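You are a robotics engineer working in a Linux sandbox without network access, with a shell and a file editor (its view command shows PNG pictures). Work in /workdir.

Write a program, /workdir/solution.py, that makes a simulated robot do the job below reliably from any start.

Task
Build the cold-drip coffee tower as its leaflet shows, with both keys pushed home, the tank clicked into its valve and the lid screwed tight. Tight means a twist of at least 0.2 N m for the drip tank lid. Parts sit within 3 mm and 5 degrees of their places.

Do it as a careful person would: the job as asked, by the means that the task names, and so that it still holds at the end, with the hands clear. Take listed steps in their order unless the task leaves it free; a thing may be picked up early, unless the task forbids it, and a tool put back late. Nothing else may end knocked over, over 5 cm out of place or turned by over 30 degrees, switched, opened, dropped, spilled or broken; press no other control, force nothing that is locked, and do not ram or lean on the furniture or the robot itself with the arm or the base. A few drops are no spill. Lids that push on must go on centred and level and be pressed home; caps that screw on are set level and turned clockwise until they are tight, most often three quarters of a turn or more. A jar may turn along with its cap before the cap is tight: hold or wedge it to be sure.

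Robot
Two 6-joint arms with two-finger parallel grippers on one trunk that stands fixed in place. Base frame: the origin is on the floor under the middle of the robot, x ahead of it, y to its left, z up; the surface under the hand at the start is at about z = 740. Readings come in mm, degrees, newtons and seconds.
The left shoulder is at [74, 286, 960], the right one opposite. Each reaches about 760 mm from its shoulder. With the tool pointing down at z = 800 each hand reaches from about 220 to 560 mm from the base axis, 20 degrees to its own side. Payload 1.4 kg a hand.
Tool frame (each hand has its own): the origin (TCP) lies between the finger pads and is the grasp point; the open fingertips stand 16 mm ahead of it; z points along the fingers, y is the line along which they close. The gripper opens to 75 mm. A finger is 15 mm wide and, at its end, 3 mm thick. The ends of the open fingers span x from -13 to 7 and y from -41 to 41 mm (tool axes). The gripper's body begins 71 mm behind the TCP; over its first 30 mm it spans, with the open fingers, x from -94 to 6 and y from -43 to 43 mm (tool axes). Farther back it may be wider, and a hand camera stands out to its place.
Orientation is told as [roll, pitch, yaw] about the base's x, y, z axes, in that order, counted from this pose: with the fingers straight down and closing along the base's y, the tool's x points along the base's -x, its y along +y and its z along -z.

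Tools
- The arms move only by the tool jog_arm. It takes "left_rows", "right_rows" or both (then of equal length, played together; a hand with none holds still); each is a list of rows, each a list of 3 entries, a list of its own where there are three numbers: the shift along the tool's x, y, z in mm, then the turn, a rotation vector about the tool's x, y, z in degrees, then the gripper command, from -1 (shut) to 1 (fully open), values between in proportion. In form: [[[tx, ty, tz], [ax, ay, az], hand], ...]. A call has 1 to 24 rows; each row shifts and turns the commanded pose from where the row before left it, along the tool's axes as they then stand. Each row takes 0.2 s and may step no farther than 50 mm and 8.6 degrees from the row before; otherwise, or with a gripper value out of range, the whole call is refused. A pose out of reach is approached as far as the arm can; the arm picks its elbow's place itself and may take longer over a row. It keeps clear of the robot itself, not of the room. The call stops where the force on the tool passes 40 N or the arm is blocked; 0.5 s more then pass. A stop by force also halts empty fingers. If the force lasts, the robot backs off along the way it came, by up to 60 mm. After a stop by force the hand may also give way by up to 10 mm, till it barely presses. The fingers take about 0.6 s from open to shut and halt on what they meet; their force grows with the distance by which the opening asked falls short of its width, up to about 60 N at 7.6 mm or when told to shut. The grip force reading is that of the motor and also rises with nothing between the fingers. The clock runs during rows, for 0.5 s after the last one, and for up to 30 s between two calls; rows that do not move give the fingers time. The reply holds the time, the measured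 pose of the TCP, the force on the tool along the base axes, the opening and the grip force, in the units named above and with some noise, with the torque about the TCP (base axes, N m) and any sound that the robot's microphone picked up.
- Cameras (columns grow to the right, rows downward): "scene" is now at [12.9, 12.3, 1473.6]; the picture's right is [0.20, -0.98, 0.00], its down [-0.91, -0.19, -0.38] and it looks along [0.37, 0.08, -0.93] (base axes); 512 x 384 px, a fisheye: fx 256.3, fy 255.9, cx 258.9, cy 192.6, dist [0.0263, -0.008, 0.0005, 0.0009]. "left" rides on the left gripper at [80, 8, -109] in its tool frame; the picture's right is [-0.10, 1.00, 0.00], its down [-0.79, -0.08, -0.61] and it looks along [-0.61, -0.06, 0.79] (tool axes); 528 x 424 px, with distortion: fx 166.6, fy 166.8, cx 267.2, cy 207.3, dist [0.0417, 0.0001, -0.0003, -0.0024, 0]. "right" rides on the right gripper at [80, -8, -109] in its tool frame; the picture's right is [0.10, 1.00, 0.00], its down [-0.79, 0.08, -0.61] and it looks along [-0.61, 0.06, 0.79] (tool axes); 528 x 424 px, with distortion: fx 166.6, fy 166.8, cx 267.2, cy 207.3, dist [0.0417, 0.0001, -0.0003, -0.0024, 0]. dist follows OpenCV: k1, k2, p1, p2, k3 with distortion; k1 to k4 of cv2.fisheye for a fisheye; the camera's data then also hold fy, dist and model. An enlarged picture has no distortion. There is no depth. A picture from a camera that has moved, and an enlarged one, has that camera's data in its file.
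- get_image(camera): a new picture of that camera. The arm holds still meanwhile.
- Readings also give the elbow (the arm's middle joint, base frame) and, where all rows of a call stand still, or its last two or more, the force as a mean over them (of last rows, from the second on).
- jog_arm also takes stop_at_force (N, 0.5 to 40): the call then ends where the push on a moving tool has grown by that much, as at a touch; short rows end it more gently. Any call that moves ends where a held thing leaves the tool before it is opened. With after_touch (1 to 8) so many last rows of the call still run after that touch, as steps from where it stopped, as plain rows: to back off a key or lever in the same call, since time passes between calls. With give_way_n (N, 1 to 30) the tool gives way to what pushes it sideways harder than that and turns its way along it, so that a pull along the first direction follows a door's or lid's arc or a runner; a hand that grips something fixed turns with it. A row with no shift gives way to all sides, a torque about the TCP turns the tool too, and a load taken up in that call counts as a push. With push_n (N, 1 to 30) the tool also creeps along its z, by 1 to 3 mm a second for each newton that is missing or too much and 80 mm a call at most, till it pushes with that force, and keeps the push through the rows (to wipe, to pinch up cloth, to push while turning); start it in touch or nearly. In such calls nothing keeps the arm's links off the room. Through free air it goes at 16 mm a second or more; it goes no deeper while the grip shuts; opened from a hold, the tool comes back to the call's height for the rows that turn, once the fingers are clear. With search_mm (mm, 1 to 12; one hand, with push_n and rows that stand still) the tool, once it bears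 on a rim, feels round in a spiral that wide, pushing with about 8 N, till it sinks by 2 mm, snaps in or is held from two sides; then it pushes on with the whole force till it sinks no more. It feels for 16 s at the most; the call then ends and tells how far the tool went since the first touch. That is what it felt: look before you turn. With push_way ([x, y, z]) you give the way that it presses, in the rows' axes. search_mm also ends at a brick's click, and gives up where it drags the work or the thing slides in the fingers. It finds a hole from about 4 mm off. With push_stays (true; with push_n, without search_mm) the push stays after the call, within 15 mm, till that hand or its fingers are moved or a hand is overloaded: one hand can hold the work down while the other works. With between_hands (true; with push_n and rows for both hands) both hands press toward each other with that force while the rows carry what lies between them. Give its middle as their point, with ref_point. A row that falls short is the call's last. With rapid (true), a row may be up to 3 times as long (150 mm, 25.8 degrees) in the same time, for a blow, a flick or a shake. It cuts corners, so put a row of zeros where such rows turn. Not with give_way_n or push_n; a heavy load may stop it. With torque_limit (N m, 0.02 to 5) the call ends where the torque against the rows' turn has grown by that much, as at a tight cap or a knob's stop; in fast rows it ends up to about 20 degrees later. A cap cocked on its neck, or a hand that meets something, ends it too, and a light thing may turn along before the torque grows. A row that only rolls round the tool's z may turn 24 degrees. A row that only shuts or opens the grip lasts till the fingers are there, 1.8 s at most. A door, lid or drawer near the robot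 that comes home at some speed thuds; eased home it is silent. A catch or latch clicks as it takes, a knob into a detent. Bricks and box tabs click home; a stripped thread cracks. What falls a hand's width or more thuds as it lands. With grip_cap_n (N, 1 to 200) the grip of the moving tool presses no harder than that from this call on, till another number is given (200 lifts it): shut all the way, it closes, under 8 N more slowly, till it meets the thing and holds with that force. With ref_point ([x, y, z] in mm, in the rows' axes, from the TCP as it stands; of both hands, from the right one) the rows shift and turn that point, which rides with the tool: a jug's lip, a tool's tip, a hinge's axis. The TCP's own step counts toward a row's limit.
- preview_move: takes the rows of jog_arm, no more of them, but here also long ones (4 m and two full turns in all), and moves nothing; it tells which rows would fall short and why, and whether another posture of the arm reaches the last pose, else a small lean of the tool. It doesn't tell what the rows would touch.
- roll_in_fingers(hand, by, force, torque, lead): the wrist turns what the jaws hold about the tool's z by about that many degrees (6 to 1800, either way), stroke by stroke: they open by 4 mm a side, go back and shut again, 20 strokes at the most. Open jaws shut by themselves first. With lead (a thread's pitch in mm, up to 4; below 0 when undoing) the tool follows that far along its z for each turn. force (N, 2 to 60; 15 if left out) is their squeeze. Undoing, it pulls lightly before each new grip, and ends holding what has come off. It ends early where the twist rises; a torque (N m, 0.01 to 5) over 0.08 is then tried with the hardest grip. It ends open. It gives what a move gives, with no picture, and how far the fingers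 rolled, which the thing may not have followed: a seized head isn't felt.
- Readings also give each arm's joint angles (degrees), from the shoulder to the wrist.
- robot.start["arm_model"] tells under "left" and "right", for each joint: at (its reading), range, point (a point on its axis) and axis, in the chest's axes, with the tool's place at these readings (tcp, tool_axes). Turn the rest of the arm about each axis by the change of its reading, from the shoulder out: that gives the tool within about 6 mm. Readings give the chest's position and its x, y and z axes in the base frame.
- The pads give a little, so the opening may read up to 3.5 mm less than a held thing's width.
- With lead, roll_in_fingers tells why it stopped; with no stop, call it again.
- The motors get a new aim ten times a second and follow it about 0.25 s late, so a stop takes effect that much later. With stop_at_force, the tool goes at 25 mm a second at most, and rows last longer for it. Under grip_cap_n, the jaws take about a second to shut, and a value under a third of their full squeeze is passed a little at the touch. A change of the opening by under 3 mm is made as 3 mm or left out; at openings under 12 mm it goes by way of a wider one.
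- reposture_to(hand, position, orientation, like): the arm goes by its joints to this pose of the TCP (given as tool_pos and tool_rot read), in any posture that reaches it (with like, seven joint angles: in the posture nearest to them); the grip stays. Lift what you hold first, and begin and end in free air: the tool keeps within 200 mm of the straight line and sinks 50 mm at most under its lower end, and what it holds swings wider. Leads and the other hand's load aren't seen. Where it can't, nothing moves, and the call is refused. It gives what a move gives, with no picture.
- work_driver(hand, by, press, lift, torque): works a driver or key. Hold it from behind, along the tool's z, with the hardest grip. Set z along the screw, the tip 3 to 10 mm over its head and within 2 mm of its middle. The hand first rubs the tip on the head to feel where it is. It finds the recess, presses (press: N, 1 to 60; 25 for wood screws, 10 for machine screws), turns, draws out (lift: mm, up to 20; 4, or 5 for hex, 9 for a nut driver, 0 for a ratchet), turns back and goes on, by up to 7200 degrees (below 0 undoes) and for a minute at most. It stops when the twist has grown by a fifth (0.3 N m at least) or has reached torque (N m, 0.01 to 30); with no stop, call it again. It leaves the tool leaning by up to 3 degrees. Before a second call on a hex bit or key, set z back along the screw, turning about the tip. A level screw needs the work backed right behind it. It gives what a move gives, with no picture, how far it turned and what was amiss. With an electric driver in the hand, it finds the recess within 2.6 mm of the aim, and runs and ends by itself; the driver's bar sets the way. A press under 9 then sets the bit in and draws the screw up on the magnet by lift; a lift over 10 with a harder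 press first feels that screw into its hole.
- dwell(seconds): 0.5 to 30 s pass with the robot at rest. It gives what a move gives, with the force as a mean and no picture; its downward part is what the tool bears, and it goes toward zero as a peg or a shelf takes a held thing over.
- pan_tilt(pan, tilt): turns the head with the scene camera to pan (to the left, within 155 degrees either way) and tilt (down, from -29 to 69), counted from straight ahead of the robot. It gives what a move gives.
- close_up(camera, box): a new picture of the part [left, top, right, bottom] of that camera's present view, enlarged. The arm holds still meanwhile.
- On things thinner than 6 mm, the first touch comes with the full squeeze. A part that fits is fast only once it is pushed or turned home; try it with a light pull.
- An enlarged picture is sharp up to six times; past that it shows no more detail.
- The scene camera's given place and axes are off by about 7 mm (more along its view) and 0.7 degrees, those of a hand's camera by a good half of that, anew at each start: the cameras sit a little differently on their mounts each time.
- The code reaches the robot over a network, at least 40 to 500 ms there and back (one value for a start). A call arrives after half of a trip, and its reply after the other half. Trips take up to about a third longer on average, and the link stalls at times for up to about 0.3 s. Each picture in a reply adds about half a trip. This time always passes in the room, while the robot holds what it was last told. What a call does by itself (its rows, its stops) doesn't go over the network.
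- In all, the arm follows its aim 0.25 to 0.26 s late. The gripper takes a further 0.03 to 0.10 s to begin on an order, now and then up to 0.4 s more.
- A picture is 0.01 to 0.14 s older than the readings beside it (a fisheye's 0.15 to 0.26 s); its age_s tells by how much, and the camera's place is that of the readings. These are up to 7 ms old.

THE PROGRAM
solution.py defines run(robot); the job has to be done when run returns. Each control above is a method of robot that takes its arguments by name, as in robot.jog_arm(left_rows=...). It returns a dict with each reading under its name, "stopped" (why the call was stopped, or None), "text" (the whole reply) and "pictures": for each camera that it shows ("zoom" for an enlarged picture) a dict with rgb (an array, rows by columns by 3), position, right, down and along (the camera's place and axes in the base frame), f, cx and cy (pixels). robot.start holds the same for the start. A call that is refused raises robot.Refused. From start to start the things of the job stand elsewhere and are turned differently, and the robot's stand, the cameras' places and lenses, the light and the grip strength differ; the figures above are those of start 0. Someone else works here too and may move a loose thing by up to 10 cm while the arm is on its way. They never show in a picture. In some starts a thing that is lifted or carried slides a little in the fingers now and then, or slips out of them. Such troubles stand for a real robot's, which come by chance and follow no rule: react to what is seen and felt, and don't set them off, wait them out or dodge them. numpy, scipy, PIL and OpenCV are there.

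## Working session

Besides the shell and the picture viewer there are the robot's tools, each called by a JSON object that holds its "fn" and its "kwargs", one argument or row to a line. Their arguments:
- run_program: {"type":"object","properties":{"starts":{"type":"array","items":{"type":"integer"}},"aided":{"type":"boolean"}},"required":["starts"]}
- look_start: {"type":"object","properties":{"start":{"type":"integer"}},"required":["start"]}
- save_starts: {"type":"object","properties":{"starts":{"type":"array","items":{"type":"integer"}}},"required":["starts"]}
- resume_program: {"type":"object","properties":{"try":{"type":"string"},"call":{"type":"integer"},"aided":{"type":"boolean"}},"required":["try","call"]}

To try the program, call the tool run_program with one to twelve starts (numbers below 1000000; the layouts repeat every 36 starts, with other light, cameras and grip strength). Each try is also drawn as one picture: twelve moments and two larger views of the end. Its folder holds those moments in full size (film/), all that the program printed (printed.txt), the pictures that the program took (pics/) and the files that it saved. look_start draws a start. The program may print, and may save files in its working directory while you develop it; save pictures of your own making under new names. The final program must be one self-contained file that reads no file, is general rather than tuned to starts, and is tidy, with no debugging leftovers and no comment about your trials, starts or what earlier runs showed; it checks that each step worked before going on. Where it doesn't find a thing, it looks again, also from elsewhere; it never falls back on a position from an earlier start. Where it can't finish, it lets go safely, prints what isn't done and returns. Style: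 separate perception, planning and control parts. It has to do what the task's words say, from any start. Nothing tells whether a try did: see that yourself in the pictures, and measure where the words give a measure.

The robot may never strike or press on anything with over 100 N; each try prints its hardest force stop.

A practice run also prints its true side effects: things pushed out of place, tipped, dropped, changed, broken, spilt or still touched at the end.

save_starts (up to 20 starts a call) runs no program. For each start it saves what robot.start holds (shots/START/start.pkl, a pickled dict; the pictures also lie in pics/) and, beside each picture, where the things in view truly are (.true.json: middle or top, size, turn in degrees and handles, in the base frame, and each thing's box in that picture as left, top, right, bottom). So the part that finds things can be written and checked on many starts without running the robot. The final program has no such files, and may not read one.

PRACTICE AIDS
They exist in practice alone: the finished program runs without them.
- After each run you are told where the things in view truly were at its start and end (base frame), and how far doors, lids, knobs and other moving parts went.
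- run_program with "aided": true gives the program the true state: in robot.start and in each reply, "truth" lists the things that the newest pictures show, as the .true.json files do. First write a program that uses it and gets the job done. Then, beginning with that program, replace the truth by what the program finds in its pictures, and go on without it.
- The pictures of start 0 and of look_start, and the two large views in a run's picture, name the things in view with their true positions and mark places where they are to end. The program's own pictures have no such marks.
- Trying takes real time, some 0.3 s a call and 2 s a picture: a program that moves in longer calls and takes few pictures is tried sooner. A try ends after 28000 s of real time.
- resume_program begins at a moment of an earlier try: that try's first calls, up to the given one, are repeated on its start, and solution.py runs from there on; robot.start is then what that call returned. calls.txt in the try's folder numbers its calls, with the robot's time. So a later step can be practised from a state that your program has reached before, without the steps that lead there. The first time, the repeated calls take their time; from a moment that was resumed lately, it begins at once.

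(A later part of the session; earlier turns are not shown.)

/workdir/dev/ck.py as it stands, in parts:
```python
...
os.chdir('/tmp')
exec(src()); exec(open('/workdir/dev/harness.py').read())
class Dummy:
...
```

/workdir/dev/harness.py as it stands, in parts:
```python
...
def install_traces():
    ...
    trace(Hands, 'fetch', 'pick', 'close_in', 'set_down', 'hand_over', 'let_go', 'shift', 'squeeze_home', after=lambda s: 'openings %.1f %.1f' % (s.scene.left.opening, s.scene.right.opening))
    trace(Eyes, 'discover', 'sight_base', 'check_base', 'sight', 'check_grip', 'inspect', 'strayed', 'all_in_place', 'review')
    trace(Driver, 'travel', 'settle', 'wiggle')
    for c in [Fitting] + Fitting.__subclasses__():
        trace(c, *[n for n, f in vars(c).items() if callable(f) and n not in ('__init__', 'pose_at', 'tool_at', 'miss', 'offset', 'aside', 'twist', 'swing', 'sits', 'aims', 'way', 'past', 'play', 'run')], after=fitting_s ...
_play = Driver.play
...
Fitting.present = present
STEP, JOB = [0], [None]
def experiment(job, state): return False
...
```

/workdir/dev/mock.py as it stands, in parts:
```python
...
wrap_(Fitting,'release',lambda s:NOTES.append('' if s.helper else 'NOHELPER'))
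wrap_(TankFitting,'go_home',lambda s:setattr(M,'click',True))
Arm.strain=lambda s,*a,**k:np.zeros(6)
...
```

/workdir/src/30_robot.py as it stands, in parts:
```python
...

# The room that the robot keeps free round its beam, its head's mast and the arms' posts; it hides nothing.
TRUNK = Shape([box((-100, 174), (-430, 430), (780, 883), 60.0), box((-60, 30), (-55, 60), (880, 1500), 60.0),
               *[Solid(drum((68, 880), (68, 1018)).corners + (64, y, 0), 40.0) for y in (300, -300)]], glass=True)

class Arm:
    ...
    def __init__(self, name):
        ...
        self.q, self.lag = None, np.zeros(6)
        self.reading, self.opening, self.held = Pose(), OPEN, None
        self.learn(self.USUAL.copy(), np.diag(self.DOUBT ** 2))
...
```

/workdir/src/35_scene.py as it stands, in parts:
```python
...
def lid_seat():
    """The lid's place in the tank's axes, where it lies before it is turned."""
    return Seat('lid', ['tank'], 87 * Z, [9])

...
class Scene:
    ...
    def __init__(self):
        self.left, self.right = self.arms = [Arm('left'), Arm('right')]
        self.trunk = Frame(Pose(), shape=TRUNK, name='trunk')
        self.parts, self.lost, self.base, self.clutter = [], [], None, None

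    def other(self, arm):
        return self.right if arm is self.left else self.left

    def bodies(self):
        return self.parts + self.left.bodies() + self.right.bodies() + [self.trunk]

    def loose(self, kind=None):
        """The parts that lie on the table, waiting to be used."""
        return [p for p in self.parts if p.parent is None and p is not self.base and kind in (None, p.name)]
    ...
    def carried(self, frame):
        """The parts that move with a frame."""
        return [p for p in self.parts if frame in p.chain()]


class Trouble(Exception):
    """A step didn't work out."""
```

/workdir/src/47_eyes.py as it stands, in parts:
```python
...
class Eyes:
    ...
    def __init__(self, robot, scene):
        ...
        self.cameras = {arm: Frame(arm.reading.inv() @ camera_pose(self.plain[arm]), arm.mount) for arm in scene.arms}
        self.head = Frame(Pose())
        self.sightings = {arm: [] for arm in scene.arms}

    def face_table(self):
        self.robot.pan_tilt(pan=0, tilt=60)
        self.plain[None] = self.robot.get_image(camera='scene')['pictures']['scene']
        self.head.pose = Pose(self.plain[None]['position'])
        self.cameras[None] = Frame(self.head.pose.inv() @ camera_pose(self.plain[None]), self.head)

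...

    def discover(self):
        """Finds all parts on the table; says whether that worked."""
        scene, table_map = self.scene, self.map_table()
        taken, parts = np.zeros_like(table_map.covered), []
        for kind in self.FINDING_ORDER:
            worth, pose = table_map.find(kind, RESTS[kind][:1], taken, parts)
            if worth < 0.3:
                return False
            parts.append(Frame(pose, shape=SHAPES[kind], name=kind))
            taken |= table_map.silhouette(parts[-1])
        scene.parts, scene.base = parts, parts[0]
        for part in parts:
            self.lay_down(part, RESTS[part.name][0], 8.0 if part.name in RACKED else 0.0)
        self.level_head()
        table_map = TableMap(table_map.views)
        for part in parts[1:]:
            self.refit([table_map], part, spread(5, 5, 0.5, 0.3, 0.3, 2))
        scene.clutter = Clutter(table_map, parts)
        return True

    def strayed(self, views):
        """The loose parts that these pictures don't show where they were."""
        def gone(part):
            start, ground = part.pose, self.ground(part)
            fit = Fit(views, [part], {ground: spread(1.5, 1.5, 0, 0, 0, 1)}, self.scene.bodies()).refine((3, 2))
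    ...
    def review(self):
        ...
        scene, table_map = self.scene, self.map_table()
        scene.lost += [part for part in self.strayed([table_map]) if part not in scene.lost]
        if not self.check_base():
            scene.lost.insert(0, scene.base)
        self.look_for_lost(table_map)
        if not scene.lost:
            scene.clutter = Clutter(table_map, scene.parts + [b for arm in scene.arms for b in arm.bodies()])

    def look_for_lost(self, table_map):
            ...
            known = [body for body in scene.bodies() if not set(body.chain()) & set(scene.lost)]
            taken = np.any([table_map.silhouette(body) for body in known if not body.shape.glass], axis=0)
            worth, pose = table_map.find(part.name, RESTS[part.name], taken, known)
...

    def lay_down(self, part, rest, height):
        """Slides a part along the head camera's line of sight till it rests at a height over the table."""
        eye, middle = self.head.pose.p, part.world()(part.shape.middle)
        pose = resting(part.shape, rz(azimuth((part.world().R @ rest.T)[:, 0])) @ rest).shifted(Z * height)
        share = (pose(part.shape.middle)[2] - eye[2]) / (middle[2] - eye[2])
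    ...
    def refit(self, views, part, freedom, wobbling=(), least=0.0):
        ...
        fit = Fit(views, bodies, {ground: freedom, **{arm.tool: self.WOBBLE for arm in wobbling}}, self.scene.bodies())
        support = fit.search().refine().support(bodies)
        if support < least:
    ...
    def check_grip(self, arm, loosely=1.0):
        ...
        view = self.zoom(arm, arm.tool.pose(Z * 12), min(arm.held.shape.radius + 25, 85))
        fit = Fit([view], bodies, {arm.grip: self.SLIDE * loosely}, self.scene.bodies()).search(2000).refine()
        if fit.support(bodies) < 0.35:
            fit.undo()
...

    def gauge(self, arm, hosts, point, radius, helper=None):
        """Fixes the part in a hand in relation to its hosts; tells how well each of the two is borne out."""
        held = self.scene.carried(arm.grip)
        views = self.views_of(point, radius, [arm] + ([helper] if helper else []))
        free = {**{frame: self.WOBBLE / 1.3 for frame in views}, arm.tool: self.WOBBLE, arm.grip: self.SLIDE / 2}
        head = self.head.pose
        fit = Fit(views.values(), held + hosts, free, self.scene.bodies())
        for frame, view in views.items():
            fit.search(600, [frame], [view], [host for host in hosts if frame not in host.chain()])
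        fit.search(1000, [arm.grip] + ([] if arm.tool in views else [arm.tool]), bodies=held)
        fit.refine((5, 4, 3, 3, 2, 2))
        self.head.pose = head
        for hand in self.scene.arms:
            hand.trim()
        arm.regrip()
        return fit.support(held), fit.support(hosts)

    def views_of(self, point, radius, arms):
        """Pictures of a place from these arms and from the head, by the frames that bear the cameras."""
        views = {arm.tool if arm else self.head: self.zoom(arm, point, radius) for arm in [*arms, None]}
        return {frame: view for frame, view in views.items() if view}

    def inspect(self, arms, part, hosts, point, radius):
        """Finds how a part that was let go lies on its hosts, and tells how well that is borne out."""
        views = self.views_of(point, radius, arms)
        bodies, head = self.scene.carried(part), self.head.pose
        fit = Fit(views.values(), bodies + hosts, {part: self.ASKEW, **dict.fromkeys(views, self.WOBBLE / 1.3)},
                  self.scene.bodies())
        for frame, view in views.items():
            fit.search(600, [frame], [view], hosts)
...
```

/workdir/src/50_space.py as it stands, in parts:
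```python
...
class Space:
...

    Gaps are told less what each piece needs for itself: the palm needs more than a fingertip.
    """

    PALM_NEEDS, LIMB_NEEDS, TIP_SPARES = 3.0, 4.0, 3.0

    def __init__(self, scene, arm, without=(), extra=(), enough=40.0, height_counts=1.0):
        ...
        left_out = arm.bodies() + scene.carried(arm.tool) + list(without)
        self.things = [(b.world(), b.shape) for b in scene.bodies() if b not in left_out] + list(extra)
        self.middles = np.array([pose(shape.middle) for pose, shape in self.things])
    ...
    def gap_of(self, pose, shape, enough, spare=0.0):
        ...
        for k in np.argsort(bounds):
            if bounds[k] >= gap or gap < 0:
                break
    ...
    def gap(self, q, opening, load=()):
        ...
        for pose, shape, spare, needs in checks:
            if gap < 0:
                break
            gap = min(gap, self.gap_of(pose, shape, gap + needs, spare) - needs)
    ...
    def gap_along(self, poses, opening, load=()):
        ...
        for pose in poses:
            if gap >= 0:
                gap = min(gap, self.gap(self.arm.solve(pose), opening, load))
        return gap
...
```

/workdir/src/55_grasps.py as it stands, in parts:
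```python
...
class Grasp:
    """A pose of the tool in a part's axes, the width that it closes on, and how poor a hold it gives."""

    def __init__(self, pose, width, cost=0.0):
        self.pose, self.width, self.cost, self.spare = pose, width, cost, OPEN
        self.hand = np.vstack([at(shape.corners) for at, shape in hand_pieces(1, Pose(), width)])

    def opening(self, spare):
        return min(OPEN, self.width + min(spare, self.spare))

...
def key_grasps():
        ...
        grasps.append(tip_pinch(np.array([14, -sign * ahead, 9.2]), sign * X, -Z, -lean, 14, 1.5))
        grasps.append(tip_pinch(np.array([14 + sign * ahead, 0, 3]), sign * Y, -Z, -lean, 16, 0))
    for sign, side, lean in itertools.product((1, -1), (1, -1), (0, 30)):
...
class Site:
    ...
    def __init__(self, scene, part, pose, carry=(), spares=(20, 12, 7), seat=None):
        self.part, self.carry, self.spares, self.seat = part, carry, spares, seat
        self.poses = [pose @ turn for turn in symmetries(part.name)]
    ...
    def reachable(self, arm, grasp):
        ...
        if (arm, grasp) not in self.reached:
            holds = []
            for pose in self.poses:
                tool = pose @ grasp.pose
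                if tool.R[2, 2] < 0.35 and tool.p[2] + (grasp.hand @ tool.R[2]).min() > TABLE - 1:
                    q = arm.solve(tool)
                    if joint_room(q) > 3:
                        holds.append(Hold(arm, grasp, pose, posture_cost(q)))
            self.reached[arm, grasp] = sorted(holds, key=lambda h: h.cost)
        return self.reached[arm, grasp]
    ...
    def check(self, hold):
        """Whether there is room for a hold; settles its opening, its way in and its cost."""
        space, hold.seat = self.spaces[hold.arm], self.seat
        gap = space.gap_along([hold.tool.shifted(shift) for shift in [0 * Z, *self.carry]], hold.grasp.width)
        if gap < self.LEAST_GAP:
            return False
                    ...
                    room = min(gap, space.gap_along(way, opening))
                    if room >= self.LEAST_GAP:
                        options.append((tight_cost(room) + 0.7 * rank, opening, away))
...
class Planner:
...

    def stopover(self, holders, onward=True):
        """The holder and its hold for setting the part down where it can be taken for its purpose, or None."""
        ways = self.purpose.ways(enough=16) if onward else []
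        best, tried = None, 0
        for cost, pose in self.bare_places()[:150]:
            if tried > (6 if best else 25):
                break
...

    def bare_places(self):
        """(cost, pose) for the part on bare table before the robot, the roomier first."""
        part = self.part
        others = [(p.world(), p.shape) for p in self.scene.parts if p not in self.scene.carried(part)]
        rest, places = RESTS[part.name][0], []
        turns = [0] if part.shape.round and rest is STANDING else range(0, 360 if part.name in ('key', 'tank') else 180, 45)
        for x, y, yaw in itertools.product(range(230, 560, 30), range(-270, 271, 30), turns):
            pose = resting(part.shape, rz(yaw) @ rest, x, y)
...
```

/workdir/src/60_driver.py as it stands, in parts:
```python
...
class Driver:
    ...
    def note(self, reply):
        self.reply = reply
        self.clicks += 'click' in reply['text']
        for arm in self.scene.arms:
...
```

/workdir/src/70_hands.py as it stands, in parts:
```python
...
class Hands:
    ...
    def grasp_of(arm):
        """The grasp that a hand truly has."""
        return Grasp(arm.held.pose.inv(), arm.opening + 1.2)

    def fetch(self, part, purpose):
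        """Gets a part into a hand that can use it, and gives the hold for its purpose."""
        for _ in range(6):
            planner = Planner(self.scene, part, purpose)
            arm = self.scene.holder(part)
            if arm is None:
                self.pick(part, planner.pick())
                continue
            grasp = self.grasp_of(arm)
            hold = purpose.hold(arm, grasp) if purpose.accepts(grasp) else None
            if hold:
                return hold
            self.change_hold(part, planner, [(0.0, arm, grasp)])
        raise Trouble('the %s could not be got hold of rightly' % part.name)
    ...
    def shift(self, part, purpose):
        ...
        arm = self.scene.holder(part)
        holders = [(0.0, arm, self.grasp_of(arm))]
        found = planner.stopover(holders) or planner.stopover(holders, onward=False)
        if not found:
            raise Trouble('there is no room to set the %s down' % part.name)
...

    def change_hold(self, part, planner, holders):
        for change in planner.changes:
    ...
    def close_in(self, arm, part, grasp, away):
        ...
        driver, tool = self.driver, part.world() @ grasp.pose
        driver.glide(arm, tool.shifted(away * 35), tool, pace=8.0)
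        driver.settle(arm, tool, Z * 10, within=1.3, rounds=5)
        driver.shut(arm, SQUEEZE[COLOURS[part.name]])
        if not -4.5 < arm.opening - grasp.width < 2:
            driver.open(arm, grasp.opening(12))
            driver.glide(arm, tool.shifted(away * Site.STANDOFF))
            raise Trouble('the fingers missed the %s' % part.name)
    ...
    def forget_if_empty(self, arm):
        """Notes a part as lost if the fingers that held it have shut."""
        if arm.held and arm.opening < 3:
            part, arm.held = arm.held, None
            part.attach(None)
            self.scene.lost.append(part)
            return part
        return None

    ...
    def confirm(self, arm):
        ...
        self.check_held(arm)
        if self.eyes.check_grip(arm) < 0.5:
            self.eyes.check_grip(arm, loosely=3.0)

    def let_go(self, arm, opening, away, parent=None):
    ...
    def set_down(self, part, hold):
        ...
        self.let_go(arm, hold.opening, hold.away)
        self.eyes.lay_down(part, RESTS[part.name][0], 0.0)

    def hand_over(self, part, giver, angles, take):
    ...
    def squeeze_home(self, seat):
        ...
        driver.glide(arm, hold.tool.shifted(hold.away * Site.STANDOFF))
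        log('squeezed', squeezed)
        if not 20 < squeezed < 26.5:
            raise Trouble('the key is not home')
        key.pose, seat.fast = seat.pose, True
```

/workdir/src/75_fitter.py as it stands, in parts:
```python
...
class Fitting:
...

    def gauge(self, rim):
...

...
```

```bash
cd /workdir && export OMP_NUM_THREADS=1 && python3 - <<'E'
exec(open('/workdir/dev/ed.py').read())
# trunk only in planning
sub('30_robot.py',"the arms' posts; it hides nothing.","the arms' posts.")
sub('30_robot.py',"for y in (300, -300)]], glass=True)","for y in (300, -300)]])")
sub('30_robot.py',"self.reading, self.opening, self.held = Pose(), OPEN, None","self.reading, self.opening, self.held = Pose(), OPEN, None")
sub('35_scene.py',"""        self.trunk = Frame(Pose(), shape=TRUNK, name='trunk')
        self.parts, self.lost, self.base, self.clutter = [], [], None, None
""","""        self.parts, self.lost, self.base, self.clutter = [], [], None, None
        self.mishaps = []
""")
sub('35_scene.py',"self.right.bodies() + [self.trunk]","self.right.bodies()")
sub('35_scene.py','''        return [p for p in self.parts if frame in p.chain()]
''','''        return [p for p in self.parts if frame in p.chain()]

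    def lose(self, part):
        """Notes that a part is no longer where it was believed to be."""
        part.attach(None)
        if part not in self.lost:
            self.lost.append(part)

    def blame(self, part, arm, tool):
        """Notes that something went wrong while an arm had its tool so, in a part's axes."""
        self.mishaps.append((part, arm, tool))

    def blames(self, part, arm, tool):
        """How often that has happened with the tool about so."""
        return sum(p is part and a is arm and angle_between(t.R[2], tool.R[2]) < 12 and norm(t.p - tool.p) < 12
                   for p, a, t in self.mishaps)
''')
sub('35_scene.py',"return Seat('lid', ['tank'], 87 * Z, [9])","return Seat('lid', ['tank'], 91 * Z, [5])")
sub('50_space.py',"for b in scene.bodies() if b not in left_out] + list(extra)","for b in scene.bodies() if b not in left_out] + [(Pose(), TRUNK), *extra]")
sub('50_space.py',"""    Gaps are told less what each piece needs for itself: the palm needs more than a fingertip.
    \"\"\"

    PALM_NEEDS, LIMB_NEEDS, TIP_SPARES = 3.0, 4.0, 3.0
""","""    Gaps are told less what each piece needs for itself: the palm needs more than a fingertip. Those that are
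    worse than HOPELESS aren't worked out any further.
    \"\"\"

    PALM_NEEDS, LIMB_NEEDS, TIP_SPARES, HOPELESS = 3.0, 4.0, 3.0, -3.0
""")
sub('50_space.py',"if bounds[k] >= gap or gap < 0:","if bounds[k] >= gap or gap < self.HOPELESS:")
sub('50_space.py',"            if gap < 0:\n                break","            if gap < self.HOPELESS:\n                break")
sub('50_space.py',"            if gap >= 0:\n","            if gap >= self.HOPELESS:\n")
# grasps
sub('55_grasps.py','''    """A pose of the tool in a part's axes, the width that it closes on, and how poor a hold it gives."""

    def __init__(self, pose, width, cost=0.0):
        self.pose, self.width, self.cost, self.spare = pose, width, cost, OPEN
''','''    """A pose of the tool in a part's axes, the width that it closes on, and how poor a hold it gives.

    A grasp that a hand truly has is never quite the planned one; it is allowed so much less room as its slack.
    """

    def __init__(self, pose, width, cost=0.0, slack=0.0):
        self.pose, self.width, self.cost, self.slack, self.spare = pose, width, cost, slack, OPEN
''')
sub('55_grasps.py',"np.array([14 + sign * ahead, 0, 3])","np.array([14 + sign * ahead, 0, 5])")
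sub('55_grasps.py',"        self.part, self.carry, self.spares, self.seat = part, carry, spares, seat","        self.scene, self.part, self.carry, self.spares, self.seat = scene, part, carry, spares, seat")
sub('55_grasps.py',"""            holds = []
            for pose in self.poses:
                tool = pose @ grasp.pose
                if tool.R[2, 2] < 0.35 and tool.p[2] + (grasp.hand @ tool.R[2]).min() > TABLE - 1:
                    q = arm.solve(tool)
                    if joint_room(q) > 3:
                        holds.append(Hold(arm, grasp, pose, posture_cost(q)))
""","""            holds, doubt = [], 2.0 * self.scene.blames(self.part, arm, grasp.pose)
            for pose in self.poses:
                tool = pose @ grasp.pose
                if tool.R[2, 2] < 0.35 and tool.p[2] + (grasp.hand @ tool.R[2]).min() > TABLE - 1 - grasp.slack:
                    q = arm.solve(tool)
                    if joint_room(q) > 5.5 - grasp.slack:
                        holds.append(Hold(arm, grasp, pose, posture_cost(q) + doubt))
""")
sub('55_grasps.py',"        space, hold.seat = self.spaces[hold.arm], self.seat\n","        space, least, hold.seat = self.spaces[hold.arm], self.LEAST_GAP - hold.grasp.slack, self.seat\n")
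sub('55_grasps.py',"if gap < self.LEAST_GAP:","if gap < least:")
sub('55_grasps.py',"if room >= self.LEAST_GAP:","if room >= least:")
sub('55_grasps.py',"""    def stopover(self, holders, onward=True):
        \"\"\"The holder and its hold for setting the part down where it can be taken for its purpose, or None.\"\"\"
        ways = self.purpose.ways(enough=16) if onward else []
        best, tried = None, 0
        for cost, pose in self.bare_places()[:150]:
""","""    def stopover(self, holders, onward=True, rest=None):
        \"\"\"The holder and its hold for setting the part down where it can be taken for its purpose, or None.\"\"\"
        ways = self.purpose.ways(enough=16) if onward else []
        best, tried = None, 0
        for cost, pose in self.bare_places(RESTS[self.part.name][0] if rest is None else rest)[:150]:
""")
sub('55_grasps.py',"""    def bare_places(self):
        \"\"\"(cost, pose) for the part on bare table before the robot, the roomier first.\"\"\"
        part = self.part
""","""    def anywhere(self, holders):
        \"\"\"Like a stopover, but if need be with no thought of what comes next, and with the part any way up.\"\"\"
        found = self.stopover(holders)
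        for rest in RESTS[self.part.name]:
            found = found or self.stopover(holders, False, rest)
        return found

    def bare_places(self, rest):
        \"\"\"(cost, pose) for the part on bare table before the robot, the roomier first.\"\"\"
        part, places = self.part, []
""")
sub('55_grasps.py',"""        rest, places = RESTS[part.name][0], []
        turns = [0] if part.shape.round and rest is STANDING else range(0, 360 if part.name in ('key', 'tank') else 180, 45)
""","""        turns = [0] if part.shape.round and abs(rest[2, 2]) > 0.99 else range(0, 180 if 'shelf' in part.name else 360, 45)
""")
# driver
sub('60_driver.py',"self.clicks += 'click' in reply['text']","self.clicks += any(sound in reply['text'] for sound in ('click', 'snap'))")
# hands
sub('70_hands.py',"return Grasp(arm.held.pose.inv(), arm.opening + 1.2)","return Grasp(arm.held.pose.inv(), arm.opening + 1.2, slack=3.5)")
sub('70_hands.py',"""        for _ in range(6):
            planner = Planner(self.scene, part, purpose)
            arm = self.scene.holder(part)
            if arm is None:
                self.pick(part, planner.pick())
                continue
            grasp = self.grasp_of(arm)
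            hold = purpose.hold(arm, grasp) if purpose.accepts(grasp) else None
            if hold:
                return hold
""","""        planned = None
        for _ in range(8):
            planner, arm = Planner(self.scene, part, purpose), self.scene.holder(part)
            if arm is None:
                planned = planner.pick()
                self.pick(part, planned)
                continue
            grasp = self.grasp_of(arm)
            hold = purpose.hold(arm, grasp) if purpose.accepts(grasp) else None
            if hold:
                return hold
            if planned and purpose.hold(planned.arm, planned.grasp):
                self.scene.blame(part, planned.arm, planned.grasp.pose)
""")
sub('70_hands.py',"""        holders = [(0.0, arm, self.grasp_of(arm))]
        found = planner.stopover(holders) or planner.stopover(holders, onward=False)
""","""        found = planner.anywhere([(0.0, arm, self.grasp_of(arm))])
""")
sub('70_hands.py',"""        driver.glide(arm, tool.shifted(away * 35), tool, pace=8.0)
        driver.settle(arm, tool, Z * 10, within=1.3, rounds=5)
        driver.shut(arm, SQUEEZE[COLOURS[part.name]])
        if not -4.5 < arm.opening - grasp.width < 2:
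            driver.open(arm, grasp.opening(12))
""","""        arrived = driver.glide(arm, tool.shifted(away * 35), tool, pace=8.0)
        if arrived and driver.settle(arm, tool, Z * 10, within=1.3, rounds=5) < 6:
            driver.shut(arm, SQUEEZE[COLOURS[part.name]])
        if not -4.5 < arm.opening - grasp.width < 2:
            self.scene.blame(part, arm, grasp.pose)
            driver.open(arm, grasp.opening(12))
""")
sub('70_hands.py',"""        if arm.held and arm.opening < 3:
            part, arm.held = arm.held, None
            part.attach(None)
            self.scene.lost.append(part)
            return part
""","""        if arm.held and self.driver.reply['stopped']:
            self.driver.shut(arm, SQUEEZE[COLOURS[arm.held.name]])
        if arm.held and arm.opening < 3:
            part, arm.held = arm.held, None
            self.scene.lose(part)
            return part
""")
sub('70_hands.py',"""        if self.eyes.check_grip(arm) < 0.5:
            self.eyes.check_grip(arm, loosely=3.0)
""","""        if self.eyes.check_grip(arm) < 0.55:
            self.eyes.check_grip(arm, loosely=3.0)
""")
sub('70_hands.py',"""        self.eyes.lay_down(part, RESTS[part.name][0], 0.0)
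""","""        part.put(hold.pose.shifted((part.world().p - hold.pose.p) * (1, 1, 0)))
""")
sub('70_hands.py',"""        log('squeezed', squeezed)
        if not 20 < squeezed < 26.5:
            raise Trouble('the key is not home')
""","""        if squeezed < 20:
            seat.part = None
            self.scene.lose(key)
        if not 20 <= squeezed < 26.5:
            self.scene.blame(key, arm, hold.grasp.pose)
            raise Trouble('the key is not home')
""")
# eyes
sub('47_eyes.py',"""        fit = Fit([view], bodies, {arm.grip: self.SLIDE * loosely}, self.scene.bodies()).search(2000).refine()
""","""        fit = Fit([view], bodies, {arm.grip: self.SLIDE * loosely}, self.scene.bodies()).best_of(round(6 * loosely), bodies)
""")
sub('47_eyes.py',"support = fit.search().refine().support(bodies)","support = fit.best_of(4, bodies).support(bodies)")
between('47_eyes.py',"    def gauge(self","    def inspect(self",'''    def gauge(self, arm, hosts, point, radius, helper=None):
        """Fixes the part in a hand in relation to its hosts; tells how well each of the two is borne out.

        Hosts in the other hand are far from where the cameras were matched: the head's is then left out.
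        """
        held, in_hand = self.scene.carried(arm.grip), any(self.scene.holder(host) for host in hosts)
        views = self.views_of(point, radius, [arm] + [helper] * bool(helper) + [None] * (not in_hand))
        free = {**dict.fromkeys(views, self.WOBBLE / 1.3), arm.tool: self.WOBBLE * (1 + in_hand), arm.grip: self.SLIDE / 2}
        head = self.head.pose
        fit = Fit(views.values(), held + hosts, free, self.scene.bodies())
        if in_hand:
            fit.best_of(6, held + hosts)
        else:
            for frame, view in views.items():
                fit.search(600, [frame], [view], hosts)
            fit.search(1000, [arm.grip] + ([] if arm.tool in views else [arm.tool]), bodies=held)
            fit.refine((5, 4, 3, 3, 2, 2))
        self.head.pose = head
        for hand in self.scene.arms:
            hand.trim()
        arm.regrip()
        return fit.support(held), fit.support(hosts)

    def views_of(self, point, radius, cameras):
        """Pictures of a place from these cameras, by the frames that bear them."""
        views = {camera.tool if camera else self.head: self.zoom(camera, point, radius) for camera in cameras}
        return {frame: view for frame, view in views.items() if view}

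''')
sub('47_eyes.py',"views = self.views_of(point, radius, arms)\n","views = self.views_of(point, radius, [*arms, None])\n")
sub('47_eyes.py',"""        scene.lost += [part for part in self.strayed([table_map]) if part not in scene.lost]
        if not self.check_base():
            scene.lost.insert(0, scene.base)
        self.look_for_lost(table_map)
        if not scene.lost:
            scene.clutter = Clutter(table_map, scene.parts + [b for arm in scene.arms for b in arm.bodies()])
""","""        for part in [scene.base] * (not self.check_base()) + self.strayed([table_map]):
            scene.lose(part)
        self.look_for_lost(table_map)
        if not scene.lost:
            scene.clutter = Clutter(table_map, scene.bodies())
""")
sub('47_eyes.py',"for body in known if not body.shape.glass], axis=0)","for body in known if part.shape.glass or not body.shape.glass], axis=0)")
between('47_eyes.py',"    def discover(self):","    def strayed",'''    def discover(self):
        """Finds the parts on the table, and notes those as lost that don't show; says whether the wooden ones did."""
        scene, table_map = self.scene, self.map_table()
        taken, parts, lost = np.zeros_like(table_map.covered), [], []
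        for kind in self.FINDING_ORDER:
            worth, pose = table_map.find(kind, RESTS[kind][:1], taken, parts)
            if worth >= 0.3:
                parts.append(Frame(pose, shape=SHAPES[kind], name=kind))
                taken |= table_map.silhouette(parts[-1])
            elif COLOURS[kind] == 'wood':
                return False
            else:
                lost.append(Frame(Pose(), shape=SHAPES[kind], name=kind))
        scene.parts, scene.lost, scene.base = parts + lost, lost, parts[0]
        for part in parts:
            self.lay_down(part, 8.0 if part.name in RACKED else 0.0)
        self.level_head()
        table_map = TableMap(table_map.views)
        for part in parts[1:]:
            self.refit([table_map], part, spread(5, 5, 0.5, 0.3, 0.3, 2))
        scene.clutter = Clutter(table_map, parts)
        return True

''')
sub('47_eyes.py',"""    def lay_down(self, part, rest, height):
        \"\"\"Slides a part along the head camera's line of sight till it rests at a height over the table.\"\"\"
        eye, middle = self.head.pose.p, part.world()(part.shape.middle)
""","""    def lay_down(self, part, height):
        \"\"\"Slides a part along the head camera's line of sight till it rests as usual, at a height over the table.\"\"\"
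        eye, middle, rest = self.head.pose.p, part.world()(part.shape.middle), RESTS[part.name][0]
""")
sub('47_eyes.py',"""    def face_table(self):
        self.robot.pan_tilt(pan=0, tilt=60)
""","""    def face_table(self):
        \"\"\"Turns the head to the table, each time a little differently.\"\"\"
        self.robot.pan_tilt(pan=(0, 12, -12)[self.looks % 3], tilt=60 - 3 * self.looks)
        self.looks += 1
""")
sub('47_eyes.py',"        self.head = Frame(Pose())\n","        self.head, self.looks = Frame(Pose()), 0\n")
# fitter
sub('75_fitter.py',"""            self.part.attach(None)
            self.seat.part = None
            self.scene.lost += [self.part] * (support < 0.3)
""","""            self.part.attach(None)
            self.seat.part = None
            if support < 0.3:
                self.scene.lose(self.part)
""")
sub('75_fitter.py',"""    def run(self):
        self.present()
        try:
            for rim in self.seat.rims:
                self.enter(rim)
            self.go_home()
        except Trouble:
            if self.arm.held:
                self.driver.glide(self.arm, self.tool_at(self.seat.depth + 20), pace=4.0)
            raise
""","""    def withdraw(self):
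        \"\"\"Takes the part, or the empty hand, back out of the tower.\"\"\"
        if self.arm.held:
            self.scene.blame(self.part, self.arm, self.part.pose.inv())
            self.driver.glide(self.arm, self.tool_at(self.seat.depth + 20), pace=4.0)
        else:
            self.driver.glide(self.arm, self.arm.tool.pose.shifted(self.hold.away * Site.STANDOFF))

    def run(self):
        self.present()
        try:
            for rim in self.seat.rims:
                self.enter(rim)
            self.go_home()
        except Trouble:
            self.withdraw()
            raise
""")
between('75_fitter.py',"class TankFitting",None,'''class TankFitting(Fitting):
    """The tank is pressed ever harder till it clicks into the valve."""

    def __init__(self, job, hold, root):
        super().__init__(job, hold, root)
        self.clicks = self.driver.clicks

    def clicked(self):
        return self.driver.clicks > self.clicks

    def go_home(self):
        super().go_home()
        for force in range(7, 36, 4):
            if not self.clicked():
                self.driver.lean(self.aims(self.pose_at(0), self.way() * force), 4)
                self.hands.check_held(self.arm)
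        self.driver.lean(self.aims(self.pose_at(0), self.way()), 8)
        if not self.clicked():
            raise Trouble('the tank does not click into the valve')

    def verify(self):
        """The click has shown that the tank is home."""


class LidFitting(Fitting):
    """The lid is set on the tank, which the other hand holds against it, and screwed tight stroke by stroke."""

    TIGHT, GRIP, STEP, THREAD = 0.45, 28, 10.0, 4.0

    def __init__(self, job, hold, root, stroke):
        super().__init__(job, hold, root)
        self.helper, self.stroke = self.scene.holder(root), stroke
        self.stance = self.helper.q

    def aims(self, pose, force):
        aim = self.stance + self.driver.burden(self.helper, self.stance)
        against = self.helper.strain(self.stance, -force, self.helper.tool.pose.local(pose.p))
        steady = self.helper.place(self.stance) @ self.helper.tool.pose.inv() @ pose
        return {**super().aims(steady, force), self.helper: aim + against}

    def gauge(self, rim):
        self.hands.check_held(self.helper)
        return super().gauge(rim)

    def twist(self):
        """The torque with which the wrist turns the lid clockwise."""
        return float(-self.arm.side * (self.driver.aim[self.arm] - self.arm.q)[5] * STIFFNESS[5])

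    def swing(self, angles, offset, force):
        """Turns the hand clockwise round the tank's axis through these angles, counted from the start of a stroke."""
        self.play([self.aims(self.pose_at(offset) @ Pose(R=rz(-angle)), self.way() * force) for angle in angles])

    def screw(self, force):
        """Makes one stroke, or the part of it till the lid is tight; tells its angle."""
        angle, offset = 0.0, self.offset()
        while angle < self.stroke and self.twist() < self.TIGHT:
            step = self.STEP if self.twist() < 0.2 else 2.5
            self.swing(angle + step * np.array([0.5, 1.0]), offset, force)
            for arm in (self.arm, self.helper):
                self.hands.check_held(arm)
            angle += step
        return angle

    def reach_back(self, angle, level):
        """Lets go of the lid at the end of a stroke, and takes it again at the start of one."""
        self.driver.relax(self.arm, self.helper)
        self.driver.open(self.arm, OPEN)
        self.swing([*np.linspace(angle, 0, 16), 0, 0], level, 0.0)
        self.driver.shut(self.arm, self.GRIP)

    def go_home(self):
        self.advance(-3, 3.0)
        self.driver.shut(self.arm, self.GRIP)
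        level = self.offset() + 1
        angle = turned = self.screw(3.0)
        if self.twist() >= self.TIGHT:
            self.swing(np.linspace(angle, -15, 20), level, 1.0)
            raise Trouble('the lid is cocked on its neck')
        while self.twist() < self.TIGHT:
            if turned > 1200:
                raise Trouble('the lid does not get tight')
            self.reach_back(angle, level)
            angle = self.screw(1.0)
            turned += angle

    def withdraw(self):
        """Lifts the lid off; one that has caught its thread stays on the tank."""
        super().withdraw()
        if self.arm.held and self.helper.held and self.offset() < 8:
            self.release()

    def release(self):
        self.driver.relax(self.arm, self.helper)
        self.hands.let_go(self.arm, OPEN, -self.way(), self.root)
        self.part.pose, self.seat.part = self.place.shifted(-self.THREAD * Z), self.part

    def verify(self):
        """The twist has shown that the lid is tight."""
        self.seat.fast = True
''')
# job
sub('80_job.py',"ATTEMPTS = 4","ATTEMPTS = 6")
sub('80_job.py',"""            for _ in seats:
                steps.append(('seating the ' + kind, self.install, (seats,)))
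                if kind == 'key':
                    steps.append(('pushing the key home', self.push_home, (seats,)))
""","""            steps += [('seating the ' + kind, self.lock if kind == 'key' else self.install, (seats,))] * len(seats)
""")
sub('80_job.py',"""                if turn:
                    self.recover()
""","""                if turn:
                    self.recover(afresh=turn % 3 == 0)
""")
sub('80_job.py',"""                if arm.held:
                    self.hands.shift(arm.held, Purpose([], [], []))
                self.driver.park(arm)
""","""                self.hands.empty(arm)
                self.driver.park(arm)
""")
between('80_job.py',"    def recover(self","    def get_ready",'''    def recover(self, afresh):
        """Takes stock after a mishap; to begin afresh, it sets down what the hands hold."""
        for arm in self.scene.arms:
            self.hands.forget_if_empty(arm)
        self.park()
        if self.scene.parts:
            self.find_again()
        for arm in self.scene.arms if afresh else ():
            self.hands.empty(arm)

    def find_again(self):
        """Looks for what has been moved or dropped: with the head, and then with each free hand."""
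        self.eyes.review()
        for arm in self.scene.arms:
            angles = overlook(self.scene, arm) if self.scene.lost and not arm.held else None
            if angles is not None:
                self.driver.travel(arm, angles, OPEN)
                self.eyes.look_for_lost(self.eyes.map_table(arm))
                self.driver.park(arm)
        if self.scene.lost:
            raise Trouble('the %s is not to be seen' % self.scene.lost[0].name)

''')
sub('80_job.py',"""    def push_home(self, seats):
        for seat in seats:
            if seat.part and not seat.fast:
                self.hands.squeeze_home(seat)
""","""    def lock(self, seats):
        \"\"\"Slides a key in and squeezes it home.\"\"\"
        if all(seat.fast for seat in seats if seat.part):
            self.install(seats)
        self.hands.squeeze_home(next(seat for seat in seats if seat.part and not seat.fast))
""")
sub('70_hands.py',"""    def change_hold(self""","""    def empty(self, arm):
        \"\"\"Sets down what a hand holds.\"\"\"
        self.forget_if_empty(arm)
        if arm.held:
            self.shift(arm.held, Purpose([], [], []))

    def change_hold(self""")
open('/workdir/src/50_space.py','a').write('''

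def overlook(scene, arm):
    """Angles at which an arm's camera looks steeply down on its own side of the table and behind the tower, or None."""
    space, best = Space(scene, arm), (math.inf, None)
    target = scene.base.world().p + (90, 110 * arm.side, 0)
    for q in viewpoints(arm, target, (300, 420), 2500):
        cost = posture_cost(q) / 10 - unit(arm.place(q)(arm.lens) - target)[2]
        if cost < best[0] and space.gap(q, OPEN) > 35:
            best = (cost, q)
    return best[1]
''')
E
grep -n "lay_down\|'turns\|push_home" src/*.py dev/mock*.py dev/harness.py
```

```text
src/47_eyes.py:79:            self.lay_down(part, 8.0 if part.name in RACKED else 0.0)
src/47_eyes.py:121:    def lay_down(self, part, height):
dev/mock.py:46:for n,v in dict(all_in_place=True,review=None,sight=True,check_grip=1.0,gauge=(1.0,1.0),inspect=1.0,check_base=True,lay_down=None).items(): setattr(Eyes,n,lambda s,*a,v=v,**k:v)
dev/mock.py:47:Eyes.lay_down=lambda s,part,rest,h:part.put(resting(part.shape,rz(azimuth((part.world().R@rest.T)[:,0]))@rest,*part.world()(part.shape.middle)[:2]))
```

```bash
cd /workdir && export OMP_NUM_THREADS=1 && python3 - <<'E'
exec(open('/workdir/dev/ed.py').read())
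sub('35_scene.py',"""    def bodies(self):
        return self.parts + self.left.bodies() + self.right.bodies()
""","""    def bodies(self):
        \"\"\"The arms and the parts whose places are known; the tower is taken to be still about where it was.\"\"\"
        gone = set(self.lost) - {self.base}
        return [p for p in self.parts if gone.isdisjoint(p.chain())] + self.left.bodies() + self.right.bodies()
""")
sub('80_job.py',"""        scene, hands, tank, lid = self.scene, self.hands, self.part('tank'), self.part('lid')
        self.get_ready()
""","""        if self.lid_seat.part:
            return
        scene, hands, tank, lid = self.scene, self.hands, self.part('tank'), self.part('lid')
        self.get_ready()
""")
sub('80_job.py',"    print('The tower is built.')","    print('The tower is built.' if job.lid_seat.fast else 'Not done: making sure that the lid is tight.')")
s=open('/workdir/dev/mock.py').read()
s=s.replace("wrap_(TankFitting,'go_home',lambda s:setattr(M,'click',True))","wrap_(TankFitting,'go_home',lambda s:setattr(M,'click',True))")
open('/workdir/dev/mock.py','w').write(s)
s=open('/workdir/dev/harness.py').read()
s=s.replace("'twist', 'swing',","'twist', 'swing', 'clicked',")
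s=s.replace("STEP, JOB = [0], [None]","""_swing = LidFitting.swing
def swing(s, angles, *a):
    _swing(s, angles, *a); log('   angle %.0f twist %.2f off %.1f' % (angles[-1], s.twist(), s.offset()), s.aside() @ s.root.world().R, s.arm.opening, s.helper.opening)
LidFitting.swing = swing
_shut = Driver.shut
def shut(s, arm, force):
    _shut(s, arm, force); log('    shut', arm.name, force, '->', arm.opening, s.reply[arm.name + '_grasp_force'])
Driver.shut = shut
STEP, JOB = [0], [None]""")
s=s.replace("'all_in_place', 'review')","'all_in_place', 'review', 'look_for_lost')")
open('/workdir/dev/harness.py','w').write(s)
E
(timeout 560 python3 dev/mock.py 0 1 2 3 5 > /tmp/mockA.txt 2>&1 &  timeout 560 python3 dev/mock.py 7 8 9 11 13 16 > /tmp/mockB.txt 2>&1; wait); cat /tmp/mockA.txt /tmp/mockB.txt | grep -v "^  seating the \(carafe\|funnel\|filter\|valve\) .*s pick [a-z]* . t[0-9]* w[0-9]* c[0-9.]* | fit . t[0-9]* w[0-9]* c[0-9.]* $" | cut -c1-190
```

```text
== start 0 [405.  48. 740.] 78
  seating the upright       1.0s pick upright l t15 w56 c2.6 | fit l t75 w56 c1.2 
  seating the upright       3.3s pick upright l t0 w36 c1.7 | handover | fit r t60 w12 c1.0 
  seating the wide shelf    4.3s pick wide shelf l t30 w58 c1.9 | handover | fit r t75 w58 c1.6 
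  seating the chamber       6.1s pick chamber l t70 w52 c0.2 | fit l t70 w52 c2.2 
  seating the spreader      4.0s pick spreader l t15 w56 c0.7 | fit l t15 w56 c3.3 
  seating the narrow shelf  2.7s pick narrow shelf l t42 w44 c2.4 | handover | fit r t60 w44 c0.3 
  seating the key           6.0s pick key r t15 w16 c0.9 | put [290. 180.] | pick key l t30 w14 c0.6 | fit l t30 w14 c3.5 
  seating the key           2.4s pick key l t42 w16 c3.3 | fit l t42 w16 c3.1 
  screwing the lid on      14.4s pick lid r t0 w58 c1.2 | put [260. -30.] | pick tank r t0 w58 c0.5 | pick lid l t0 w58 c1.8 | screw at [451. 322. 844.] lean 21 stroke 100 (3s) | fit l t22 w
  seating the tank          0.6s fit r t90 w58 c1.3 
  OK rows 4399 calls 458 cpu 59
== start 1 [381. 157. 740.] 83
  seating the upright       0.8s pick upright l t15 w56 c2.1 | fit l t75 w56 c2.6 
  seating the upright       3.6s pick upright l t15 w56 c0.1 | handover | fit r t90 w12 c2.2 
  seating the wide shelf    3.8s pick wide shelf l t30 w58 c1.6 | handover | fit r t75 w58 c1.4 
  seating the chamber       5.2s pick chamber r t70 w52 c0.2 | fit r t70 w52 c2.9 
  seating the spreader      4.3s pick spreader l t15 w56 c0.7 | fit l t15 w56 c3.0 
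  seating the narrow shelf  2.8s pick narrow shelf l t30 w44 c4.6 | handover | fit r t60 w44 c0.2 
  seating the key           2.0s pick key r t52 w16 c1.5 | fit r t52 w16 c2.0 
  seating the key           6.3s pick key l t15 w16 c0.4 | put [320. -30.] | pick key l t15 w14 c0.0 | fit l t15 w14 c3.9 
  screwing the lid on       7.4s pick lid r t30 w58 c2.1 | put [320. -30.] | pick tank l t16 w58 c1.5 | pick lid r t0 w58 c1.9 | screw at [ 323. -318.  805.] lean 13 stroke 100 (1s) | fit r 
  seating the tank          0.9s fit l t85 w58 c1.9 
  OK rows 4270 calls 454 cpu 49
== start 2 [380. -26. 740.] 90
  seating the upright       1.1s pick upright l t15 w56 c2.2 | fit l t75 w56 c0.6 
  seating the upright       1.2s pick upright l t15 w36 c1.9 | fit l t75 w36 c0.6 
  seating the wide shelf    3.6s pick wide shelf l t15 w58 c2.2 | handover | fit r t75 w58 c1.6 
  seating the chamber       5.3s pick chamber r t70 w52 c0.5 | fit r t70 w52 c2.5 
  seating the spreader      3.9s pick spreader r t15 w56 c1.1 | fit r t15 w56 c2.8 
  seating the narrow shelf  1.7s pick narrow shelf l t42 w44 c2.7 | fit l t42 w44 c0.7 
  seating the key           9.8s pick key l t15 w14 c1.9 | put [260. 150.] | pick key l t42 w16 c0.7 | fit l t42 w16 c2.5 
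  seating the key           4.8s pick key r t15 w16 c3.8 | put [260.  -0.] | pick key r t42 w16 c0.5 | fit r t42 w16 c2.5 
  screwing the lid on      11.6s pick lid r t0 w58 c1.3 | put [260. 120.] | pick tank r t15 w58 c0.2 | put [ 320. -192.] | pick tank r t7 w58 c0.7 | pick lid l t0 w58 c1.9 | screw at [301. 2
  seating the tank          0.6s fit r t97 w58 c1.0 
  OK rows 4445 calls 462 cpu 59
== start 3 [521.  30. 740.] 71
  seating the upright       1.9s pick upright l t0 w56 c2.1 | handover | fit r t75 w36 c0.3 
  seating the upright       2.1s pick upright l t0 w56 c0.1 | handover | fit r t75 w36 c0.4 
  seating the wide shelf    1.9s pick wide shelf l t15 w58 c2.0 | handover | fit r t90 w10 c1.7 
  seating the chamber       4.2s pick chamber r t70 w52 c0.1 | fit r t70 w52 c2.5 
  seating the spreader      2.8s pick spreader l t54 w56 c1.4 | fit l t54 w56 c3.4 
  seating the narrow shelf  0.9s pick narrow shelf r t42 w44 c2.0 | fit r t42 w44 c2.0 
  seating the key           1.0s pick key l t52 w14 c0.4 | fit l t52 w14 c3.5 
  seating the key           1.2s pick key r t42 w14 c0.3 | fit r t42 w14 c4.2 
  screwing the lid on      10.0s pick lid r t0 w58 c1.2 | put [350.   0.] | pick tank r t0 w58 c2.9 | pick lid l t0 w58 c1.8 | screw at [352. 321. 819.] lean 9 stroke 100 (3s) | fit l t9 w58
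  seating the tank          0.5s fit r t90 w58 c0.5 
  OK rows 4021 calls 446 cpu 38
== start 5 [427. -20. 740.] -176
  seating the upright       1.1s pick upright l t0 w36 c1.8 | fit l t90 w36 c0.5 
  seating the upright       1.2s pick upright l t0 w36 c1.7 | fit l t90 w36 c1.5 
  seating the wide shelf    3.2s pick wide shelf l t15 w58 c2.1 | handover | fit r t75 w58 c1.6 
  seating the chamber       4.6s pick chamber r t70 w52 c0.2 | fit r t70 w52 c2.6 
  seating the spreader      3.7s pick spreader r t15 w56 c0.7 | fit r t15 w56 c2.9 
  seating the narrow shelf  1.3s pick narrow shelf r t42 w44 c2.2 | fit r t42 w44 c0.4 
  seating the key           1.4s pick key r t42 w16 c1.5 | fit r t42 w16 c2.6 
  seating the key           3.7s pick key r t0 w14 c0.2 | put [ 290. -180.] | pick key r t42 w16 c0.8 | fit r t42 w16 c2.2 
  screwing the lid on      13.2s pick lid r t0 w58 c1.3 | put [ 290. -150.] | pick tank r t0 w58 c0.4 | pick lid l t0 w58 c2.7 | screw at [381. 327. 816.] lean 19 stroke 100 (3s) | fit l t19
  seating the tank          0.7s fit r t90 w58 c1.0 
  OK rows 3861 calls 429 cpu 46
== start 7 [442.  98. 740.] 83
  seating the upright       1.0s pick upright l t15 w56 c2.1 | fit l t75 w56 c1.6 
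  seating the upright       3.4s pick upright l t15 w56 c0.1 | handover | fit r t90 w12 c0.7 
  seating the wide shelf    5.0s pick wide shelf l t30 w58 c1.7 | handover | fit r t75 w58 c1.5 
  seating the chamber       4.6s pick chamber l t70 w52 c0.0 | fit l t70 w52 c2.2 
  seating the spreader      2.9s pick spreader r t54 w56 c1.6 | fit r t54 w56 c4.2 
  seating the narrow shelf  3.3s pick narrow shelf l t42 w26 c2.5 | handover | fit r t90 w10 c1.5 
  seating the key           2.0s pick key r t52 w16 c1.5 | fit r t52 w16 c2.1 
  seating the key           3.7s pick key r t15 w16 c0.5 | put [470. -90.] | pick key l t30 w14 c0.4 | fit l t30 w14 c3.4 
  screwing the lid on       7.5s pick tank r t33 w58 c3.9 | pick lid l t0 w58 c2.8 | screw at [260. -82. 828.] lean 32 stroke 100 (2s) | fit l t32 w58 c0.0 
  seating the tank          0.7s fit r t105 w58 c4.2 
  OK rows 4208 calls 446 cpu 48
== start 8 [466. 141. 740.] 94
fetching what the tower would shut in: the narrow shelf is out of reach
fetching what the tower would shut in: the narrow shelf is out of reach
  fetching what the tower   4.6s  FAIL
== start 9 [426.  67. 740.] 89
  seating the upright       0.9s pick upright l t0 w36 c1.8 | fit l t90 w36 c1.3 
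  seating the upright       0.9s pick upright l t15 w36 c2.3 | fit l t75 w36 c2.4 
  seating the wide shelf    3.6s pick wide shelf l t30 w58 c1.9 | handover | fit r t75 w58 c1.6 
  seating the chamber       6.5s pick chamber l t70 w52 c0.1 | fit l t70 w52 c2.3 
  seating the spreader      3.4s pick spreader l t15 w56 c0.7 | fit l t15 w56 c3.1 
  seating the narrow shelf  3.6s pick narrow shelf l t30 w26 c1.5 | handover | fit r t90 w10 c1.7 
  seating the key           1.9s pick key l t42 w14 c0.6 | fit l t42 w14 c3.9 
  seating the key           4.3s pick key r t52 w16 c0.8 | put [290.  -0.] | pick key l t42 w14 c0.1 | fit l t42 w14 c3.5 
  screwing the lid on      11.5s pick tank r t28 w58 c3.4 | put [ 272. -120.] | pick tank l t7 w58 c0.6 | pick lid r t0 w58 c1.7 | screw at [ 335. -292.  831.] lean 6 stroke 100 (2s) | fit r
  seating the tank          0.7s fit l t97 w58 c0.8 
  OK rows 4221 calls 456 cpu 51
== start 11 [428.  19. 740.] 172
  seating the upright       0.9s pick upright l t15 w56 c2.2 | fit l t75 w56 c0.4 
  seating the upright       1.3s pick upright l t0 w36 c2.1 | fit l t90 w36 c1.4 
  seating the wide shelf    3.0s pick wide shelf l t15 w58 c2.3 | handover | fit r t75 w58 c1.5 
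  seating the chamber       6.4s pick chamber r t70 w52 c0.4 | fit r t70 w52 c2.3 
  seating the spreader      2.9s pick spreader r t54 w56 c2.0 | fit r t54 w56 c3.7 
  seating the narrow shelf  1.2s pick narrow shelf l t42 w44 c2.3 | fit l t42 w44 c2.1 
  seating the key           1.3s pick key r t42 w16 c0.9 | fit r t42 w16 c3.3 
  seating the key           3.2s pick key r t0 w16 c0.5 | put [ 350. -120.] | pick key l t42 w16 c0.3 | fit l t42 w16 c2.2 
  screwing the lid on      18.3s pick lid r t0 w58 c1.2 | put [ 350. -120.] | pick tank r t45 w58 c0.0 | put [ 440. -162.] | pick tank r t15 w58 c0.6 | pick lid l t0 w58 c2.7 | screw at [301
  seating the tank          0.7s fit r t90 w58 c0.5 
  OK rows 4130 calls 457 cpu 53
== start 13 [520.  85. 740.] 90
  fetching what the tower   2.7s pick narrow shelf l t30 w26 c1.5 | put [350. 180.] 
  seating the upright       2.0s pick upright l t0 w56 c2.1 | handover | fit r t75 w36 c0.3 
  seating the upright       2.2s pick upright l t15 w36 c1.6 | handover | fit r t60 w12 c0.2 
  seating the wide shelf    2.5s pick wide shelf l t15 w58 c2.0 | handover | fit r t90 w10 c1.5 
  seating the chamber       3.7s pick chamber r t70 w52 c0.2 | fit r t70 w52 c2.1 
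  seating the spreader      3.2s pick spreader l t54 w56 c1.5 | fit l t54 w56 c3.5 
  seating the narrow shelf  2.9s pick narrow shelf l t0 w44 c2.2 | handover | fit r t90 w10 c1.6 
  seating the key           1.4s pick key l t52 w14 c1.8 | fit l t52 w14 c3.7 
  seating the key           2.2s pick key l t0 w16 c0.6 | put [380.  30.] | pick key l t30 w14 c0.2 | fit l t30 w14 c3.6 
  screwing the lid on       9.2s pick tank r t45 w58 c0.1 | put [380.  48.] | pick tank l t7 w58 c0.4 | pick lid r t0 w58 c1.8 | screw at [ 335. -292.  831.] lean 6 stroke 100 (2s) | fit r t
  seating the tank          0.4s fit l t97 w58 c0.5 
  OK rows 4451 calls 484 cpu 41
== start 16 [474. 143. 740.] 84
  seating the upright       0.8s pick upright l t15 w56 c2.4 | fit l t75 w56 c2.6 
  seating the upright       3.1s pick upright l t15 w56 c0.1 | handover | fit r t90 w12 c0.5 
  seating the wide shelf    2.9s pick wide shelf l t30 w58 c1.5 | handover | fit r t75 w58 c1.5 
  seating the chamber       4.5s pick chamber l t70 w52 c0.0 | fit l t70 w52 c2.1 
  seating the spreader      3.3s pick spreader l t54 w56 c1.6 | fit l t54 w56 c3.2 
  seating the narrow shelf  4.6s pick narrow shelf l t15 w26 c1.6 | handover | fit r t90 w10 c1.5 
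  seating the key           5.0s pick key l t0 w16 c0.5 | put [350. -30.] | pick key r t52 w16 c0.4 | fit r t52 w16 c2.4 
  seating the key           1.1s pick key l t30 w14 c0.4 | fit l t30 w14 c3.4 
  screwing the lid on       9.4s pick lid r t0 w58 c1.3 | put [350. -30.] | pick tank r t30 w58 c5.2 | pick lid l t0 w58 c1.8 | screw at [303.  64. 816.] lean 16 stroke 100 (3s) | fit l t16 
  seating the tank          0.5s fit r t90 w58 c0.4 
  OK rows 4347 calls 463 cpu 47
```

```bash
cd /workdir && export OMP_NUM_THREADS=1 && cat > /tmp/t10.py <<'E'
import sys;sys.argv=['x'];__name__='m'
exec(open('/workdir/dev/mock.py').read())
st=8
M=Mock();job=Job(M);s=job.scene
parts,layers,off=D[st];s.parts=[Frame(Pose(p,R),shape=SHAPES[k],name=k) for k,p,R in parts];s.base=s.parts[0]
c=Clutter.__new__(Clutter);c.layers=[(h,d.astype(np.float32)) for h,d in layers];c.off_table=off.astype(np.float32);s.clutter=c
job.park()
for p in s.parts: print(p.name,p.world().p,round(azimuth(p.world().R[:,0])))
part=job.part('narrow shelf');site=table_site(s,part,part.world())
for arm in s.arms:
  for g in GRASPS['narrow shelf']:
    for h in site.reachable(arm,g):
        q=arm.solve(h.tool);print(arm.name,g.width,g.pose.p,'t%.0f'%angle_between(h.tool.R[:,2],-Z),'room %.0f'%joint_room(q),'%.1f'%site.spaces[arm].gap(q,g.opening(7)),[w for w in why(site.spaces[arm],q,g.opening(7),[]) if float(w.split()[-1])<6 and 'narrow' not in w])
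E
timeout 100 python3 /tmp/t10.py | cut -c1-200 | head -70; python3 -c "
from PIL import Image
Image.open('/workdir/shots/8/pics/000_scene.png').resize((1024,768),Image.LANCZOS).save('/tmp/m.png')"
```

```text
base [466. 141. 740.] 94
upright [295. 388. 754.] 92
upright [298. 300. 754.] 92
wide shelf [415. 483. 748.] -178
narrow shelf [729. 110. 740.] 41
spreader [462. -50. 740.] 0
valve [ 524. -149.  740.] 0
lid [ 440. -238.  740.] 0
funnel [345. -95. 740.] 0
filter [ 330. -175.  740.] 0
tank [ 507. -394.  769.] 116
carafe [606. -45. 740.] 0
chamber [591.  61. 740.] 0
key [328. 105. 740.] -70
key [364.   0. 740.] -95
left 25.5 [77. -6. 17.] t52 room 28 -11.9 ['palm-chamber -9', 'f2-chamber -6']
```

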